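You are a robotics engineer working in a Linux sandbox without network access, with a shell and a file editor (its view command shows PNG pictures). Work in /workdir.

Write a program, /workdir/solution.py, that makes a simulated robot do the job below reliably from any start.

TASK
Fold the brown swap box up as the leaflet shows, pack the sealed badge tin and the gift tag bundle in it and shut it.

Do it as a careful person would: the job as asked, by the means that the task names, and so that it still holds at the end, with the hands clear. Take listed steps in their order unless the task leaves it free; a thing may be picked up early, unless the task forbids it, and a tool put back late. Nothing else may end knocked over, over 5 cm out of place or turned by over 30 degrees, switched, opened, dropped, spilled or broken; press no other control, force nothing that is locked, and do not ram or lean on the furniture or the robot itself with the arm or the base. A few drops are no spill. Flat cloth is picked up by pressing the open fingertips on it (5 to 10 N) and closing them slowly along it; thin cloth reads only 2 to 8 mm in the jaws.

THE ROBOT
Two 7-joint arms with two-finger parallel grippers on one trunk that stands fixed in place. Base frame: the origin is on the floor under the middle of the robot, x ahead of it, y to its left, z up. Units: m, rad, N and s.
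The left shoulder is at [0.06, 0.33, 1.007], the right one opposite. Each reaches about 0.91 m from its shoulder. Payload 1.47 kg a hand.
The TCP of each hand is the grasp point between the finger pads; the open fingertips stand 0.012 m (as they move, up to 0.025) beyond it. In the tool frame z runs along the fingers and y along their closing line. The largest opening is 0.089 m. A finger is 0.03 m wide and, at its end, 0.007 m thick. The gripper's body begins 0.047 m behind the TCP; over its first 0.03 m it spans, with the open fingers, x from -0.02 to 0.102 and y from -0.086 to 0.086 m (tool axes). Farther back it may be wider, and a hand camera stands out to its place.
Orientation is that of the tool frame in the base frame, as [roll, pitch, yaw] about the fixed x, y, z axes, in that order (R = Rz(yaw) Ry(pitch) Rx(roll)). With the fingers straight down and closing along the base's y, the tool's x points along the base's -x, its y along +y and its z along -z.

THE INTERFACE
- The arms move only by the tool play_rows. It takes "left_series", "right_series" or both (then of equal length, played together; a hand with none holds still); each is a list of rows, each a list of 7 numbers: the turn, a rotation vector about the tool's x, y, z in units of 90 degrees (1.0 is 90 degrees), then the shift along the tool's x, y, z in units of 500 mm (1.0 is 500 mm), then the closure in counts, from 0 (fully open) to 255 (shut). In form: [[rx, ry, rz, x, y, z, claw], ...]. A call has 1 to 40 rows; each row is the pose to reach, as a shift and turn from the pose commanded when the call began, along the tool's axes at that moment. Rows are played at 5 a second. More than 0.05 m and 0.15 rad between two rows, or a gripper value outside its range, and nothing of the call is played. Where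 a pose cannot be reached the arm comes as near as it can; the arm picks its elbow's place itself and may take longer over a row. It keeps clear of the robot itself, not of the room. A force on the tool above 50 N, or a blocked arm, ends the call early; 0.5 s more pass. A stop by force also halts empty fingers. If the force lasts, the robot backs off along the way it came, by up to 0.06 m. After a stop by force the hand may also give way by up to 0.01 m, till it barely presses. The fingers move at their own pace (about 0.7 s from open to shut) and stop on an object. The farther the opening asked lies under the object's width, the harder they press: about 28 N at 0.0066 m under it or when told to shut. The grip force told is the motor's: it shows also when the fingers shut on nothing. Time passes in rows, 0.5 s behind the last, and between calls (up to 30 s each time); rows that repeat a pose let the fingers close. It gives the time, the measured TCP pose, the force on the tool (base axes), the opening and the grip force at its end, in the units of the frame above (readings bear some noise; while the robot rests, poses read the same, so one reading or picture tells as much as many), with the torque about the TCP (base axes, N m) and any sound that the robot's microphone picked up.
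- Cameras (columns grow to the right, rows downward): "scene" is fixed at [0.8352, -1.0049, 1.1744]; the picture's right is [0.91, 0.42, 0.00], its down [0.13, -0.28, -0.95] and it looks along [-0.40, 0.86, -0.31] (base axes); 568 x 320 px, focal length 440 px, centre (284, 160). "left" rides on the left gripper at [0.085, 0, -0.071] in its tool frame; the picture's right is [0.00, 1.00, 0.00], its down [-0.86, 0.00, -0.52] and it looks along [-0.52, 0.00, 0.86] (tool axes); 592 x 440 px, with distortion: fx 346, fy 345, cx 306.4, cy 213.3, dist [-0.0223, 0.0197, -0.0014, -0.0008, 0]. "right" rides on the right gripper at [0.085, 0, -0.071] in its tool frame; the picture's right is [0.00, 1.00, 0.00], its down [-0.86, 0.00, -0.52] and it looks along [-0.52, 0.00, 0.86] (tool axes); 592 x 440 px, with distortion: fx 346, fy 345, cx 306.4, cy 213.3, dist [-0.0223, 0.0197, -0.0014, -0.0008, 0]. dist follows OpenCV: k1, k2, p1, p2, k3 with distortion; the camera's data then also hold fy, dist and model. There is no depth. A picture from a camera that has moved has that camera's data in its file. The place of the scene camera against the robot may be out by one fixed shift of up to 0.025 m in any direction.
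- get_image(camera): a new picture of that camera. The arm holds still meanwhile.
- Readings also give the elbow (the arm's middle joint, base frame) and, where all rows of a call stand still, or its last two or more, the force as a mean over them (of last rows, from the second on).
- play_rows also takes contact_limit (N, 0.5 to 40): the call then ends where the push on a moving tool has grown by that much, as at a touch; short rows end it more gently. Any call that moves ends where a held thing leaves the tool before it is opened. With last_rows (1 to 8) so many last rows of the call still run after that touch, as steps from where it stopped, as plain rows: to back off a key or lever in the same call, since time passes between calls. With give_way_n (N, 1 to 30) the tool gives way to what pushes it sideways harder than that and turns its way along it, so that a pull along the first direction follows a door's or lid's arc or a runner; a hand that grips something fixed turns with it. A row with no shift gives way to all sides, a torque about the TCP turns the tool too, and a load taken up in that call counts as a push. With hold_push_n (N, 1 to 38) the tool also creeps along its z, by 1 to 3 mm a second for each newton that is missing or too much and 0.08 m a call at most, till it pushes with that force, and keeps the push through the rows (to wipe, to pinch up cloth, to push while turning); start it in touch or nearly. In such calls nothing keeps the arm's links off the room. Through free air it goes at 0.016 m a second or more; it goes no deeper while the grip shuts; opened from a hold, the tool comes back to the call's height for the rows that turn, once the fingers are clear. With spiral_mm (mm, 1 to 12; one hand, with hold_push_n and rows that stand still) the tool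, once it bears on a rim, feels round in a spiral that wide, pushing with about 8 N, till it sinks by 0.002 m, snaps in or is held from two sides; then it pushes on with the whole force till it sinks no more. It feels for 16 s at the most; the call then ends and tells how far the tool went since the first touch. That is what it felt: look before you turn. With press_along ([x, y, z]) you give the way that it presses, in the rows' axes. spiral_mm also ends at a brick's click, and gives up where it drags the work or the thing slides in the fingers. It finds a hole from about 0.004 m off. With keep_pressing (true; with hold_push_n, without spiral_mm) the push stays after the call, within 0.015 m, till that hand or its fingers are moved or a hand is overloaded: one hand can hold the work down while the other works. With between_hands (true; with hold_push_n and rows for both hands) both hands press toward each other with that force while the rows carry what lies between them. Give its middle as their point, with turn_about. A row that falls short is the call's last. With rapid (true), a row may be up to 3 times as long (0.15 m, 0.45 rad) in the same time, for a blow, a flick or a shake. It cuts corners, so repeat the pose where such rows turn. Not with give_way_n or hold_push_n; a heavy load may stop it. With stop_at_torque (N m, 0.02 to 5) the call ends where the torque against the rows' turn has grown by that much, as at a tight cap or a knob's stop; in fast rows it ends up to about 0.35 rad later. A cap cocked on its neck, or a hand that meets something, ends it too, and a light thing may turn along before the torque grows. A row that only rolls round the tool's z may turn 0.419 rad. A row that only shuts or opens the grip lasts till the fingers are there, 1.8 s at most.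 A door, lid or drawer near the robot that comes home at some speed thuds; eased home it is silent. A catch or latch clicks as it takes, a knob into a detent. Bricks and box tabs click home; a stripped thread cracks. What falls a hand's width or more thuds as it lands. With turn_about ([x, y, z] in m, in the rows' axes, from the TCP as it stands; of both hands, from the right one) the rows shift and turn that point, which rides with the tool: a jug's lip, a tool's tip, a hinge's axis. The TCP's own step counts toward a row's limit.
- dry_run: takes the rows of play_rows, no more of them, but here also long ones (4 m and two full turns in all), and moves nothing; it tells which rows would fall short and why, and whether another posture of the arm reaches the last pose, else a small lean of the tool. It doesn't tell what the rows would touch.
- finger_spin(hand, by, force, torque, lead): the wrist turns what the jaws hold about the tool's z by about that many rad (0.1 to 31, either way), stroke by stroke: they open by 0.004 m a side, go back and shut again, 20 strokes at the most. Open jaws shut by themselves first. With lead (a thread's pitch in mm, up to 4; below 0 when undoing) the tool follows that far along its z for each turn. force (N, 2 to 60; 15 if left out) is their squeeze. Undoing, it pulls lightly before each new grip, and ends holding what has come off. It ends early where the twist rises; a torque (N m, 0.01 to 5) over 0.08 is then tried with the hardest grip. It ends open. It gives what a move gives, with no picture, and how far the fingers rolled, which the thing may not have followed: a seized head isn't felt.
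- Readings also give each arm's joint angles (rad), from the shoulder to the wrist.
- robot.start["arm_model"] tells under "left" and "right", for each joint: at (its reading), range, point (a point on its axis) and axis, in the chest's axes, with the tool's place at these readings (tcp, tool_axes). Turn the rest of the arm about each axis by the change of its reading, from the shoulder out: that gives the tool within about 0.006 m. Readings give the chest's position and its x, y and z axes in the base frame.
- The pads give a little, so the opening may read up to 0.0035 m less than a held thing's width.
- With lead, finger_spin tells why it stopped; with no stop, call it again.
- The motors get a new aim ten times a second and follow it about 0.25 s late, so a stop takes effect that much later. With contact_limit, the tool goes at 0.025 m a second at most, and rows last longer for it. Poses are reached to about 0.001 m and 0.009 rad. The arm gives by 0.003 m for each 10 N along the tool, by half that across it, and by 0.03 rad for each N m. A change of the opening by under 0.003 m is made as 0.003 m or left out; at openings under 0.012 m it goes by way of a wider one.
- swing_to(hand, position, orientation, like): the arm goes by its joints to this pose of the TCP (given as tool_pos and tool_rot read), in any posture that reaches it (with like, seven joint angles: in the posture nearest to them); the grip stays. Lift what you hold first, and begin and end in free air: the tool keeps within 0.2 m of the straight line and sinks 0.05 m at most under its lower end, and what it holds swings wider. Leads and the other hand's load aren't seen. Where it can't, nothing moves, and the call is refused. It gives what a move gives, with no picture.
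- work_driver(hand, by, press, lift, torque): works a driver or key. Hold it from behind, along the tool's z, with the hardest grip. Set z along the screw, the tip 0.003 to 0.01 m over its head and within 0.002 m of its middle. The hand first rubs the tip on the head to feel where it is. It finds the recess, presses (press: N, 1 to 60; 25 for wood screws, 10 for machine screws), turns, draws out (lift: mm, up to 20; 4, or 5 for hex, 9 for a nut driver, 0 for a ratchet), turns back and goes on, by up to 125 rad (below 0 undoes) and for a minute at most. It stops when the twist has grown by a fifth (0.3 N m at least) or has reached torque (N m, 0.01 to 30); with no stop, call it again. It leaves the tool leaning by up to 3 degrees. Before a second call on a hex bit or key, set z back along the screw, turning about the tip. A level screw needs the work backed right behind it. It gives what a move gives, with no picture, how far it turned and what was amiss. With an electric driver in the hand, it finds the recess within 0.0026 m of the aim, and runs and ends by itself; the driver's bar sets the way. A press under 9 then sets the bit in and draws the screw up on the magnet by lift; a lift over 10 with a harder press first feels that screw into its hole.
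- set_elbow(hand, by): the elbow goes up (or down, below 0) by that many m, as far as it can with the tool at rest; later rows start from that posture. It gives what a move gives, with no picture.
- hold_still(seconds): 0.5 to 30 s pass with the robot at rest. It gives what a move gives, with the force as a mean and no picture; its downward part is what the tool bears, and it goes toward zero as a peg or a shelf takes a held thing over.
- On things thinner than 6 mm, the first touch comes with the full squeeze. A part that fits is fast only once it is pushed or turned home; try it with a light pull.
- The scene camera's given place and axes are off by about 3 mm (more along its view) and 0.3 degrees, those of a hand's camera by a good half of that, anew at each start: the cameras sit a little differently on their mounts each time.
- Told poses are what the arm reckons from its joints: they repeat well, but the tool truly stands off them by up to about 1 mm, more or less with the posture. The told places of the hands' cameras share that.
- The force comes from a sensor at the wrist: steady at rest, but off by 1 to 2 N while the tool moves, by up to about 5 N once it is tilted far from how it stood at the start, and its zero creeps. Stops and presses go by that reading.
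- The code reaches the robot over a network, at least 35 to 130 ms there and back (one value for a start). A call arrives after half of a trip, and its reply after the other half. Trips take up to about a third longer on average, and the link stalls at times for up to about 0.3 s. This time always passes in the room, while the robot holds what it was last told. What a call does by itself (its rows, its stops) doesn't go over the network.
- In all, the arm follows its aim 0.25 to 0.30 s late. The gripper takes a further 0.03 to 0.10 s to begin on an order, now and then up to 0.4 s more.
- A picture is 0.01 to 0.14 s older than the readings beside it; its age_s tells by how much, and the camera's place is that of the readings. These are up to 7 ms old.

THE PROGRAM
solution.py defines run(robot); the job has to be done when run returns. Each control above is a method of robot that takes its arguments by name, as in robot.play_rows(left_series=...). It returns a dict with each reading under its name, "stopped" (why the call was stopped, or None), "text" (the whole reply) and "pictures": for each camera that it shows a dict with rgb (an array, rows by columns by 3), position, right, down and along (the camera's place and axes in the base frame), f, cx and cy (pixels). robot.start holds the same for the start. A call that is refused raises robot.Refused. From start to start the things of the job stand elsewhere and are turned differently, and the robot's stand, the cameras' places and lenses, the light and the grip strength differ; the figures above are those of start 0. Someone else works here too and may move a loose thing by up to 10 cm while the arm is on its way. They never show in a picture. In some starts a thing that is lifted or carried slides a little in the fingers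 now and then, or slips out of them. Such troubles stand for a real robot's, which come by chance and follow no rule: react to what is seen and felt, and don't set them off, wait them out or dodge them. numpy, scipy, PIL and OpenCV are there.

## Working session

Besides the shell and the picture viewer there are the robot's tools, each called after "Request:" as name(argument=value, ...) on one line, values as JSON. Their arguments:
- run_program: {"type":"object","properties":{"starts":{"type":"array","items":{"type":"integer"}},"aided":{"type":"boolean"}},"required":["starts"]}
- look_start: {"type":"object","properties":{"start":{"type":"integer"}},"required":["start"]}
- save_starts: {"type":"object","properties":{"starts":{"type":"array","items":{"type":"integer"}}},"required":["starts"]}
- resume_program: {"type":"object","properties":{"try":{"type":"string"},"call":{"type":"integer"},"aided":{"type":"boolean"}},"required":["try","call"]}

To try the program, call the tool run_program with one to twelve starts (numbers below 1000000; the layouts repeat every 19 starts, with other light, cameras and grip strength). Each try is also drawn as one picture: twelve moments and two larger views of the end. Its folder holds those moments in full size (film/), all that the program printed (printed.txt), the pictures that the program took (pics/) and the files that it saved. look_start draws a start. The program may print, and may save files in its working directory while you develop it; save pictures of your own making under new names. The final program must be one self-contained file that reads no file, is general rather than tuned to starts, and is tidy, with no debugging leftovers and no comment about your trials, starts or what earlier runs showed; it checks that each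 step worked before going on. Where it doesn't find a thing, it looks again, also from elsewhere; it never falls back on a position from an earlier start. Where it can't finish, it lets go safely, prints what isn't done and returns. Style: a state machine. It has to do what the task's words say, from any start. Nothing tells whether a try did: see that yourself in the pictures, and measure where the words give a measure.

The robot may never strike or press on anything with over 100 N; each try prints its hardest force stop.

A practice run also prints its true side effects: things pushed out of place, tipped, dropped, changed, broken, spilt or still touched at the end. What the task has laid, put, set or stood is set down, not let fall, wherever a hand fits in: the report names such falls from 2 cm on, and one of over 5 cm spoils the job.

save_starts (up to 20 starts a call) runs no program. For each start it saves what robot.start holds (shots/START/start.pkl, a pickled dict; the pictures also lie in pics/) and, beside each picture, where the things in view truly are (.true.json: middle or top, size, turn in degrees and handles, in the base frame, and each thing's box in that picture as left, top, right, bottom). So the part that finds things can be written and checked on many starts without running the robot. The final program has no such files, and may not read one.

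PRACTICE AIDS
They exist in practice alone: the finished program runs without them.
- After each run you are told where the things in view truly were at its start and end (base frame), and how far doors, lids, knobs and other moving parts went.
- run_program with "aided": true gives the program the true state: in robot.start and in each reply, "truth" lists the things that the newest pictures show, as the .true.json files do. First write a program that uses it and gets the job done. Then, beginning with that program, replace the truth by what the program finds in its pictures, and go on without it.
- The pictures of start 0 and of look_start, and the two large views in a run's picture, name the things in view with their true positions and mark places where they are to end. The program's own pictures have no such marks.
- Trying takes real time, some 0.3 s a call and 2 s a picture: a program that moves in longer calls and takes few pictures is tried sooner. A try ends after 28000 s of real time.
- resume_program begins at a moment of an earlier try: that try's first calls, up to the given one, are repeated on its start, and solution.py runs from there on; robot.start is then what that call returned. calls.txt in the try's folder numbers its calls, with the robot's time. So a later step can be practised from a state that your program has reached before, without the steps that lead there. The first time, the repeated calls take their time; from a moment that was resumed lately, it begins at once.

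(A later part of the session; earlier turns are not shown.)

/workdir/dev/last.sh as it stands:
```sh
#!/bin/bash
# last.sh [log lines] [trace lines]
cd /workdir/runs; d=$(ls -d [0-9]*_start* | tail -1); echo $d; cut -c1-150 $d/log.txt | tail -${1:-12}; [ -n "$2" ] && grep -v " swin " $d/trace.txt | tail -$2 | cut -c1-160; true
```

Request:
resume_program(try="079_start29", call=488, aided=true)

```text
start 29: the program ran to its end; ended at 1211 s after 114 calls; force stops 0; side effects: gift tag bundle was let fall 3 cm into its place; picture: runs/083_start29/film.png
truly, at the start (base frame, m): brown swap box middle [0.553, 0.015, 0.736], turned -22.0 degrees; sealed badge tin middle [0.817, 0.031, 0.743], turned -119.0 degrees; brown swap box inside top [0.554, 0.016, 0.738], turned -22.0 degrees; gift tag bundle middle [0.451, 0.208, 0.743], turned -78.0 degrees; brown swap box left lid wing middle [0.544, 0.228, 0.736], turned to 0.0 degrees (shut 90.0, open 0.0); brown swap box left back ear middle [0.499, 0.142, 0.736], turned to 0.0 degrees (shut 90.0, open 0.0); brown swap box inner wall middle [0.498, -0.122, 0.736], turned to 0.0 degrees (shut 90.0, open 0.0); brown swap box wall top middle [0.507, -0.099, 0.736], turned to 0.0 degrees (shut 90.0, open 0.0); brown swap box front wall middle [0.517, -0.076, 0.736], turned to -0.0 degrees (shut 90.0, open 0.0); brown swap box left front ear middle [0.425, -0.042, 0.736], turned to -0.0 degrees (shut 90.0, open 0.0); brown swap box lid middle [0.625, 0.192, 0.736], turned to 0.0 degrees (shut 90.0, open 0.0); brown swap box lid flap middle [0.658, 0.274, 0.736], turned to 0.0 degrees (shut 90.0, open 0.0); tape measure case middle [0.319, 0.007, 0.771], turned -30.0 degrees; brown swap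 box right front ear middle [0.607, -0.115, 0.736], turned to -0.0 degrees (shut 90.0, open 0.0); brown swap box back wall middle [0.59, 0.106, 0.736], turned to -0.0 degrees (shut 90.0, open 0.0); brown swap box left side middle [0.462, 0.051, 0.736], turned to 0.0 degrees (shut 90.0, open 0.0)
truly, at the end (base frame, m): brown swap box middle [0.56, 0.026, 0.736], turned 28.0 degrees; sealed badge tin middle [0.581, 0.042, 0.746], turned -124.0 degrees; brown swap box inside top [0.559, 0.027, 0.738], turned 28.0 degrees; gift tag bundle middle [0.537, -0.004, 0.746], turned -153.0 degrees; brown swap box lid flap middle [0.449, 0.23, 0.859], turned to 47.9 degrees (shut 90.0, open 0.0); brown swap box left lid wing middle [0.418, 0.136, 0.816], turned to 90.3 degrees (shut 90.0, open 0.0); brown swap box lid middle [0.478, 0.177, 0.801], turned to -0.1 degrees (shut 90.0, open 0.0); brown swap box right lid wing middle [0.544, 0.204, 0.816], turned to 94.3 degrees (shut 90.0, open 0.0); brown swap box left back ear middle [0.478, 0.067, 0.758], turned to 87.0 degrees (shut 90.0, open 0.0); tape measure case middle [0.319, 0.007, 0.771], turned -30.0 degrees; brown swap box back wall middle [0.515, 0.109, 0.749], turned to 34.6 degrees (shut 90.0, open 0.0); brown swap box left side middle [0.492, -0.01, 0.758], turned to 89.6 degrees (shut 90.0, open 0.0); brown swap box right back ear middle [0.57, 0.117, 0.758], turned to 86.8 degrees (shut 90.0, open 0.0); brown swap box wall top middle [0.595, -0.039, 0.78], turned to 87.7 degrees (shut 90.0, open 0.0); brown swap box left front ear middle [0.551, -0.062, 0.758], turned to 89.5 degrees (shut 90.0, open 0.0); brown swap box right side middle [0.627, 0.062, 0.758], turned to 89.1 degrees (shut 90.0, open 0.0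)
truly, parts that move: brown swap box left lid wing turns from 90 (shut) to 0 (open) degrees: 0 at the start, 0 to 90.4 on the way, 90.3 at the end; brown swap box left back ear turns from 90 (shut) to 0 (open) degrees: 0 at the start, 0 to 87.1 on the way, 87 at the end; brown swap box inner wall turns from 90 (shut) to 0 (open) degrees: 0 at the start, 0 to 93.1 on the way, 91.3 at the end; brown swap box wall top turns from 90 (shut) to 0 (open) degrees: 0 at the start, 0 to 89.3 on the way, 87.7 at the end; brown swap box front wall turns from 90 (shut) to 0 (open) degrees: -0 at the start, -0 to 89.7 on the way, 89.3 at the end; brown swap box left front ear turns from 90 (shut) to 0 (open) degrees: -0 at the start, -0 to 89.6 on the way, 89.5 at the end; brown swap box lid turns from 90 (shut) to 0 (open) degrees: 0 at the start, -0.1 to 0.2 on the way, -0.1 at the end; brown swap box lid flap turns from 90 (shut) to 0 (open) degrees: 0 at the start, 0 to 47.9 on the way, 47.9 at the end
Trying to pack the tags: forced drop
Trying to pack the tin: forced drop
```

```bash
cd /workdir/dev; ./last.sh 70 | grep -v -E " see |sight" | cut -c1-140
```

```text
083_start29
[488] == pack the tags  t=0
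[488]    true tags [ -99. -345.    8.] tilt 0 yaw -117 | thought ([-98.0, -347.0], 62, np.float64(5.0))
[488]    true tin [ 231. -117.    8.] tilt 0 yaw -147 | thought ([234.0, -118.0], 50, np.float64(6.0))
[488]   transfer tags right tilt 0 cost 0.3 [ 0.635 -0.327] 270 -> [0.535 0.013] 208 (0s)
[501] DROP 40 [-36. -36.  86.]
Trying to pack the tags: forced drop
[501] == recover 
[510] == pack the tags  t=1036 tags err(9,1) tilt 32
[510]    true tags [-35. -30.  31.] tilt 32 yaw -172 | thought ([-27.0, -33.0], 18, np.float64(11.0))
[510]    true tin [ 231. -117.    8.] tilt 0 yaw -147 | thought ([233.0, -117.0], 37, np.float64(4.0))
[535] == pack the tin  t=1090
[535]    true tags [-34. -15.  11.] tilt 0 yaw 179 | thought ([-33.0, -18.0], -1, np.float64(1.0))
[535]    true tin [ 230. -117.    8.] tilt 0 yaw -147 | thought ([232.0, -117.0], 41, np.float64(4.0))
[535]   transfer tin left tilt 30 cost 5.5 [0.819 0.033] 249 -> [ 0.635 -0.2  ] 240 (2s)
[549]     done
[556] == pack the tin  t=1127
[556]    true tags [-34. -15.  11.] tilt 0 yaw 179 | thought ([-32.0, -16.0], -2, np.float64(1.0))
[556]    true tin [ -39. -236.    8.] tilt 0 yaw -157 | thought ([-36.0, -238.0], -2, np.float64(5.0))
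[556]   transfer tin right tilt 0 cost 0.0 [ 0.639 -0.201] 296 -> [0.587 0.043] 298 (0s)
[568] DROP 38 [ 19. -38.  85.]
Trying to pack the tin: forced drop
[568] == recover 
[577] == pack the tin  t=1158 tin err(5,-0) tilt 0
[577]    true tags [-34. -15.  11.] tilt 0 yaw 179 | thought ([-31.0, -16.0], -2, np.float64(2.0))
[577]    true tin [ 20. -38.  11.] tilt 0 yaw -152 | thought ([24.0, -40.0], 88, np.float64(1.0))
[602] stop 
```

```bash
cd /workdir/dev; wc -l src/*.py; cat build.sh b.sh; ls ../runs | tail
```

```text
    74 src/p0_head.py
   106 src/p1_box.py
   216 src/p2_vision.py
   132 src/p3_room.py
   228 src/p4_arm.py
   156 src/p5_plan.py
   450 src/p6_moves.py
   394 src/p7_bench.py
   447 src/p8_job.py
  2203 total
#!/bin/bash
# build.sh [debug]
cd /workdir/dev
cat src/p*.py > ../solution.py
[ "$1" = debug ] && cat debug.py >> ../solution.py
python3 -m py_compile ../solution.py && wc -l ../solution.py
#!/bin/bash
# b.sh ["python config line"] [experiment file]
cd /workdir/dev
cat src/p*.py > ../solution.py
python3 - "$1" "$2" <<'P'
import sys
s=open('debug.py').read().replace('#CONFIG',sys.argv[1])
if sys.argv[2]: s=s.replace('#EXPERIMENT',open(sys.argv[2]).read())
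open('../solution.py','a').write(s)
P
python3 -m py_compile ../solution.py && wc -l ../solution.py
079_start26
079_start27
079_start29
079_start30
079_start32
079_start33
080_start19
081_start29
082_start29
083_start29
```

```bash
cd /workdir/dev/src; cat p0_head.py p1_box.py p2_vision.py
```

```text
"""Fold the swap box as its leaflet shows, pack the tin and the tags, and shut it.

Lengths on the box are in mm and angles in degrees; the base frame is in m. The box
frame has its origin under the middle of the box's floor, y toward the lid, z up.
"""
import contextlib
import copy
import enum
import itertools
import re
from collections import namedtuple
from functools import cached_property, partial

import cv2
import numpy as np
from scipy import ndimage
from scipy.spatial.transform import Rotation

HANDS = ("left", "right")
X, Y, Z = np.eye(3)
TABLE_Z = 0.735


class Trouble(Exception):
    """A step did not go as it should."""


class OutOfReach(Trouble):
    """An arm could not get to a pose."""


# ---------------------------------------------------------------- geometry

def sind(a):
    return np.sin(np.radians(a))


def cosd(a):
    return np.cos(np.radians(a))


def polar(a):
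    return np.array([cosd(a), sind(a)])


def wrap(a):
    return (a + 180) % 360 - 180


def norm(v):
    return np.linalg.norm(v, axis=-1)


def dot(a, b):
    return (a * b).sum(-1)


def unit(v):
    v = np.asarray(v, float)
    return v / np.maximum(norm(v), 1e-9)[..., None]


def across(v, axis):
    """The part of v at right angles to a unit axis."""
    return v - axis * dot(v, axis)[..., None]


def turn(axis, angle):
    """Rotation matrices about an axis, for one angle or many."""
    return Rotation.from_rotvec(np.multiply.outer(np.radians(angle), axis)).as_matrix()


def rotvec(R):
    return Rotation.from_matrix(R).as_rotvec()


# ---------------------------------------------------------------- the blank

Panel = namedtuple("Panel", "parent hinge outward outline")
THICK = 3.0


def _panels():
    """The flat blank. A name ending in - or + lies on that side of the box's x."""
    def both(*half):
        return np.array(list(half) + [(-x, y) for x, y in reversed(half)], float)

    panels = {
        "floor": Panel(None, 0, Z, both((76.5, -76.5), (76.5, 76.5))),
        "front": Panel("floor", 76.5, -Y, both((76.5, -76.5), (76.5, -119.6))),
        "rim": Panel("front", 119.6, -Y, both((74, -119.6), (74, -126.5))),
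        "inner": Panel("rim", 126.5, -Y, both((73, -126.5), (70, -166.7), (60, -166.7),
                                              (58, -169.7), (26, -169.7), (24, -166.7))),
        "back": Panel("floor", 76.5, Y, both((76.5, 76.5), (76.5, 119.6))),
        "lid": Panel("back", 119.6, Y, both((72, 119.6), (72, 262.6))),
        "flap": Panel("lid", 262.6, Y, both((66, 262.6), (55, 296.4))),
    }
    halves = {
        "side": ("floor", 76.5, X, [(76.5, -73.2), (119.6, -73.2), (119.6, 73.2), (76.5, 73.2)]),
        "front ear": ("side", 73.2, -Y, [(78.5, -73.2), (117, -73.2), (117, -110), (107.5, -128.5),
                                         (78.5, -128.5)]),
        "back ear": ("side", 73.2, Y, [(78.5, 73.2), (117, 73.2), (117, 102), (107, 122.3), (78.5, 122.3)]),
        "wing": ("lid", 72, X, [(72, 124), (82, 129), (93, 141), (106, 164), (106, 241), (72, 255)]),
    }
    for s in (-1, 1):
        for name, (parent, hinge, outward, outline) in halves.items():
            parent = parent if parent in panels else sided(parent, s)
            panels[sided(name, s)] = Panel(parent, hinge, outward * [s, 1, 1], np.array(outline) * [s, 1])
    return panels


def sided(name, s):
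    return name + ("+" if s > 0 else "-")


def along_outline(outline, step):
    """Points spaced along a polygon, and the direction of its edge at each."""
    points, directions = [], []
    for a, b in zip(outline, np.roll(outline, -1, 0)):
        n = max(1, round(norm(b - a) / step))
        points += [a + (b - a) * (i + 0.5) / n for i in range(n)]
        directions += [unit(b - a)] * n
    return np.array(points), np.array(directions)


def both_faces(points):
    return np.vstack([np.c_[points, np.full(len(points), z)] for z in (0, THICK)])


PANELS = _panels()
HINGES = [name for name in PANELS if name != "floor"]
CORNERS = {name: both_faces(p.outline) for name, p in PANELS.items()}
EDGE_POINTS = {name: both_faces(along_outline(p.outline, 5)[0]) for name, p in PANELS.items()}
FACE_POINTS = {name: np.c_[np.mgrid[tuple(map(slice, p.outline.min(0), p.outline.max(0), (6j, 6j)))].reshape(2, -1).T,
                           np.zeros(36)] for name, p in PANELS.items()}
EDGE_AHEAD = {name: both_faces(sum(along_outline(p.outline, 5))) for name, p in PANELS.items()}


class Box:
    """The box's place on the table and the angles of its creases."""

    def __init__(self, x=0.0, y=0.0, yaw=0.0, z=TABLE_Z, **angles):
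        self.state = {"x": x, "y": y, "yaw": yaw, "z": z, **dict.fromkeys(HINGES, 0.0), **angles}

    def __getitem__(self, name):
        return self.state[name]

    def but(self, changes):
        return Box(**{**self.state, **changes})

    @property
    def origin(self):
        return np.array([self["x"], self["y"], self["z"]])

    @property
    def axes(self):
        return turn(Z, self["yaw"])

    def to_base(self, points):
        return self.origin + np.asarray(points) @ self.axes.T / 1000

    def to_box(self, points):
        return (points - self.origin) @ self.axes * 1000

    def folded(self, flat):
        """Where points given on the flat panels now lie, by panel, in the box frame."""
        frames = {None: (np.eye(3), np.zeros(3))}
        for name, panel in PANELS.items():
            R, t = frames[panel.parent]
            if panel.parent:
                n, a = panel.outward, self[name]
                fold = (np.eye(3) + (cosd(a) - 1) * (np.outer(n, n) + np.outer(Z, Z))
                        + sind(a) * (np.outer(Z, n) - np.outer(n, Z)))
                pivot = n * panel.hinge + Z * THICK / 2
                R, t = R @ fold, t + R @ (pivot - fold @ pivot)
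            frames[name] = R, t
        return [points @ frames[name][0].T + frames[name][1] for name, points in flat.items()]

    def cloud(self, flat=EDGE_POINTS):
        return self.to_base(np.vstack(self.folded(flat)))


# ---------------------------------------------------------------- pictures

class View:
    """One picture of a hand camera, straightened and sorted by colour."""

    def __init__(self, hand, picture):
        self.hand = hand
        self.eye = np.array(picture["position"], float)
        self.axes = np.column_stack([picture[k] for k in ("right", "down", "along")])
        self.focal = np.array([picture["f"], picture.get("fy", picture["f"])], float)
        self.centre = np.array([picture["cx"], picture["cy"]], float)
        K = np.array([[self.focal[0], 0, self.centre[0]], [0, self.focal[1], self.centre[1]], [0, 0, 1]])
        dist = np.array(picture.get("dist", [0] * 5), float)
        rgb = cv2.undistort(np.asarray(picture["rgb"], np.float32), K, dist)
        self.shape = rgb.shape[:2]
        self.log = np.log(cv2.GaussianBlur(rgb, (0, 0), 0.7) + 4)
        light, red, yellow = self.log[..., 1], -np.diff(self.log)[..., 0], -np.diff(self.log)[..., 1]
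        white = (light > np.percentile(light, 98) - 0.5) & (yellow < 0.36) & (red < 0.48) & (red > 0.1)
        if white.sum() < 500:
            raise Trouble("the picture shows no table")
        light, red, yellow = (c - np.median(c[white]) for c in (light, red, yellow))
        self.light = light
        self.blue = (red < -0.3) & (yellow < -0.25) & (light > -2.2)
        self.blueness = np.where((yellow < -0.14) & (light > -2.2), -red - yellow, 0)
        self.golden = yellow > 0.25
        self.red = (red - yellow > 0.4) & (red > 0.45) & (light > -1.5)
        rusty = np.clip((red - 0.3 * yellow - 0.145) / 0.06, 0, 1)
        self.card = np.clip(yellow / 0.26, 0, 1) * (1 - rusty)
        self.rusty = (rusty > 0.5) & (yellow > 0.13) & ~self.red
        self.pale = (yellow < 0.12) & (np.abs(red) < 0.25) & (light > -0.75)
        dark = (light < -0.75) & (yellow < 0.15) | (light < -1.7)
        self.hidden = grown(shrunk(dark, 1), 4) | grown(self.blue | self.red, 3)

    @cached_property
    def evidence(self):
        """1 where the picture shows card, -1 where it shows something else, 0 where it tells nothing."""
        return np.where(self.hidden, 0, np.clip((self.card - 0.36) / 0.25, -1, 1))

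    @cached_property
    def coarse(self):
        return cv2.resize(self.evidence, None, fx=0.5, fy=0.5, interpolation=cv2.INTER_AREA)

    def patches(self, kind):
        """Masks that may show a thing. Glare pales the tin's blue; it is then known by the sun printed on it."""
        if kind == "tags":
            return [self.red]
        masks = [self.blue]
        for level in (0.18, 0.26, 0.36, 0.5):
            parts, _ = ndimage.label(ndimage.binary_fill_holes(self.blueness > level))
            masks.append(np.isin(parts, parts[self.golden]) & (parts > 0))
        return masks

    def hide(self, chain):
        """Disregard what lies behind a chain of balls: the other arm."""
        chain = np.linspace(chain[:-1], chain[1:], 6).reshape(-1, 4)
        pixels, depth = self.project(chain[:, :3], np.zeros(6))
        mask = self.hidden.astype(np.uint8)
        for at, far, radius in zip(pixels, depth, chain[:, 3]):
            if far > 0.06:
                cv2.circle(mask, tuple(at.astype(int).tolist()), int((radius + 0.006) / far * self.focal[0]), 1, -1)
        self.hidden = mask > 0

    def project(self, points, error):
        """Pixels and depths of points, given the error of the camera's mount (mm and degrees)."""
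        local = ((points - self.eye) @ self.axes - error[:3] / 1000) @ turn(error[3:], 1.0)
        depth = local[..., 2]
        return local[..., :2] / np.maximum(depth, 0.02)[..., None] * self.focal + self.centre, depth

    def on_plane(self, pixels, error, z):
        """The points at height z that these pixels show."""
        rays = np.c_[(pixels - self.centre) / self.focal, np.ones(len(pixels))] @ turn(error[3:], 1.0).T @ self.axes.T
        eye = self.eye + self.axes @ error[:3] / 1000
        return eye + rays * (z - eye[2]) / np.minimum(rays[:, 2:], -1e-3)

    def sample(self, image, pixels, outside=0.0):
        order = 0 if image.dtype == bool else 1
        return ndimage.map_coordinates(image, [pixels[..., 1], pixels[..., 0]], order=order, cval=outside)


def disc(radius):
    return cv2.getStructuringElement(cv2.MORPH_ELLIPSE, (2 * radius + 1,) * 2)


def grown(mask, radius):
    return cv2.dilate(mask.astype(np.uint8), disc(radius)) > 0


def shrunk(mask, radius):
    return cv2.erode(mask.astype(np.uint8), disc(radius)) > 0


def paint(shape, panels):
    """The silhouette of panels, each given by the pixels of its two faces' corners."""
    mask = np.zeros(shape, np.uint8)
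    for corners in panels:
        low, high = np.split(np.round(np.clip(corners, -1e4, 1e4) * 16).astype(np.int32), 2)
        rims = np.stack([low, np.roll(low, 1, 0), np.roll(high, 1, 0), high], 1)
        for polygon in (low, high, *rims):
            cv2.fillPoly(mask, [polygon], 1, shift=4)
    return mask


class Eyes:
    """Finds the box in pictures by fitting its silhouette."""

    BLUR_SHIFT = 0.2

    def __init__(self):
        self.error = {hand: np.zeros(6) for hand in HANDS}

    def pixels(self, view, points):
        return view.project(points, self.error[view.hand])[0]

    def seen(self, view, image, points, outside=0.0):
        return view.sample(image, self.pixels(view, points), outside)

    def silhouette(self, view, box, scale=1.0):
        shape = tuple(round(n * scale) for n in view.shape)
        return paint(shape, [(self.pixels(view, box.to_base(c)) + 0.5) * scale - 0.5 for c in box.folded(CORNERS)])

    def search(self, views, box, reach, yaws):
        """The best place for the box, folded as it is, within reach of where it was thought to be."""
        cell, half = 0.004, 85
        n = round(reach / cell)
        steps = np.arange(-n - half, n + half + 1) * cell
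        plane = box.origin + steps[None, :, None] * X + steps[:, None, None] * Y
        evidence = [self.seen(v, v.evidence, plane).astype(np.float32) for v in views]
        best = (-np.inf,)
        for yaw in yaws:
            score = 0
            panels = [box.but({"yaw": yaw}).to_base(c) for c in box.folded(CORNERS)]
            for view, image in zip(views, evidence):
                rays = [(c - view.eye) / np.maximum(view.eye[2] - c[:, 2:], 0.05) for c in panels]
                cast = [view.eye + r * (view.eye[2] - box["z"]) - box.origin for r in rays]
                shape = paint((2 * half + 1,) * 2, [c[:, :2] / cell + half for c in cast]) > 0
                score = score + cv2.matchTemplate(image, (2 * shape - grown(shape, 3)).astype(np.float32), cv2.TM_CCORR)
            _, value, _, (i, j) = cv2.minMaxLoc(score)
            best = max(best, (value, box["x"] + (i - n) * cell, box["y"] + (j - n) * cell, yaw))
        return box.but(dict(zip(("x", "y", "yaw"), best[1:])))

    def cover(self, views, box):
        """How much more card than anything else the silhouette covers."""
        return sum((self.silhouette(view, box, 0.5) * view.coarse).sum() for view in views)

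    def scan(self, views, box, name, angles):
        """The angle of one crease at which the silhouette covers the card best."""
        scores = [self.cover(views, box.but({name: a})) - 0.8 * abs(a - box[name]) for a in angles]
        return box.but({name: float(angles[np.argmax(scores)])})

    def agreement(self, view, box):
        """The share of the box's silhouette, near its outline, where the picture shows card."""
        shape = self.silhouette(view, box) > 0
        band = shrunk(shape, 6) & ~shrunk(shape, 40) & ~view.hidden
        return (view.card[band] > 0.4).mean() if band.sum() > 2000 else 1.0

    def edges(self, view, box, reach):
        """Silhouette points that show: their index, outward normal, and how far out the card's edge lies."""
        at = self.pixels(view, box.cloud())
        normal = unit(self.pixels(view, box.cloud(EDGE_AHEAD)) - at)[:, ::-1] * [1, -1]
        fine = self.silhouette(view, box, 3) > 0
        index, at, normal = np.tile(np.arange(len(at)), 2), np.vstack([at, at]), np.vstack([normal, -normal])
        keep = np.ones(len(at), bool)
        for out, wanted in ((-1.5, True), (0.7, False), (2, False), (4, False)):
            keep &= view.sample(fine, (at + normal * out) * 3 + 1) == wanted
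        for out in (-3, 0, 3):
            keep &= ~view.sample(view.hidden, at + normal * out, True)
        index, at, normal = index[keep], at[keep], normal[keep]
        steps = np.arange(-reach - 2, reach + 2.1, 0.5)
        line = at[:, None] + normal[:, None] * steps[:, None]
        profile = view.sample(view.card, line)
        drop = -ndimage.gaussian_filter1d(profile, 2.0, axis=1, order=1, mode="nearest") * 6
        drop[view.sample(view.hidden, line, True)] = 0
        peak = 3 + np.argmax((drop * (1 - 0.4 * np.abs(steps) / reach))[:, 3:-3], axis=1)
        a, b, c = (drop[np.arange(len(at)), peak + k] for k in (-1, 0, 1))
        offset = steps[peak] + np.clip(0.25 * (a - c) / np.minimum(a - 2 * b + c, -1e-6), -0.5, 0.5) - self.BLUR_SHIFT
        return index, normal, np.where(b > 0.35, offset, np.nan)

    def fit(self, views, box, slack, calibrate=False):
        """Refine the quantities named in slack, each expected within its slack of its value.

        Returns the box and the share of its outline that matches.
        """
        names = list(slack)
        hands = HANDS if calibrate else ()
        sigma = np.array([slack[n] for n in names] + [2, 2, 3, 0.25, 0.25, 0.25] * len(hands), float)
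        prior = np.concatenate([[box[n] for n in names], *[np.zeros(6) for _ in hands]])
        value = np.concatenate([prior[:len(names)], *[self.error[h] for h in hands]])

        def unpack(values):
            errors = dict(zip(hands, values[len(names):].reshape(-1, 6)))
            return box.but(dict(zip(names, values))), {**self.error, **errors}

        def outline(values, found):
            guess, errors = unpack(values)
            cloud = guess.cloud()
            return np.concatenate([dot(v.project(cloud[i], errors[v.hand])[0], normal)
                                   for v, (i, normal, _) in zip(views, found)])

        for reach in (16, 12, 8, 5, 3, 3):
            guess, self.error = unpack(value)
            found = [self.edges(v, guess, reach) for v in views]
            miss = np.concatenate([f[2] for f in found])
            here = outline(value, found)
            J = np.column_stack([(outline(value + d, found) - here) * 100 for d in np.diag(sigma / 100)])
            step = np.zeros(len(value))
            for _ in range(6):
                left = np.nan_to_num(miss - J @ step, nan=1e3)
                weight = 0.4 / (1 + (left / (reach / 3)) ** 2) ** 2
                H = J.T @ (J * weight[:, None]) + np.eye(len(value))
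                step = np.linalg.solve(H, J.T @ (weight * np.nan_to_num(miss)) + (prior - value) / sigma)
            value = value + step * sigma
        guess, self.error = unpack(value)
        match = np.clip(2 - np.abs(left) / 1.5, 0, 1).sum() / max(len(left), 60)
        return guess, match
```

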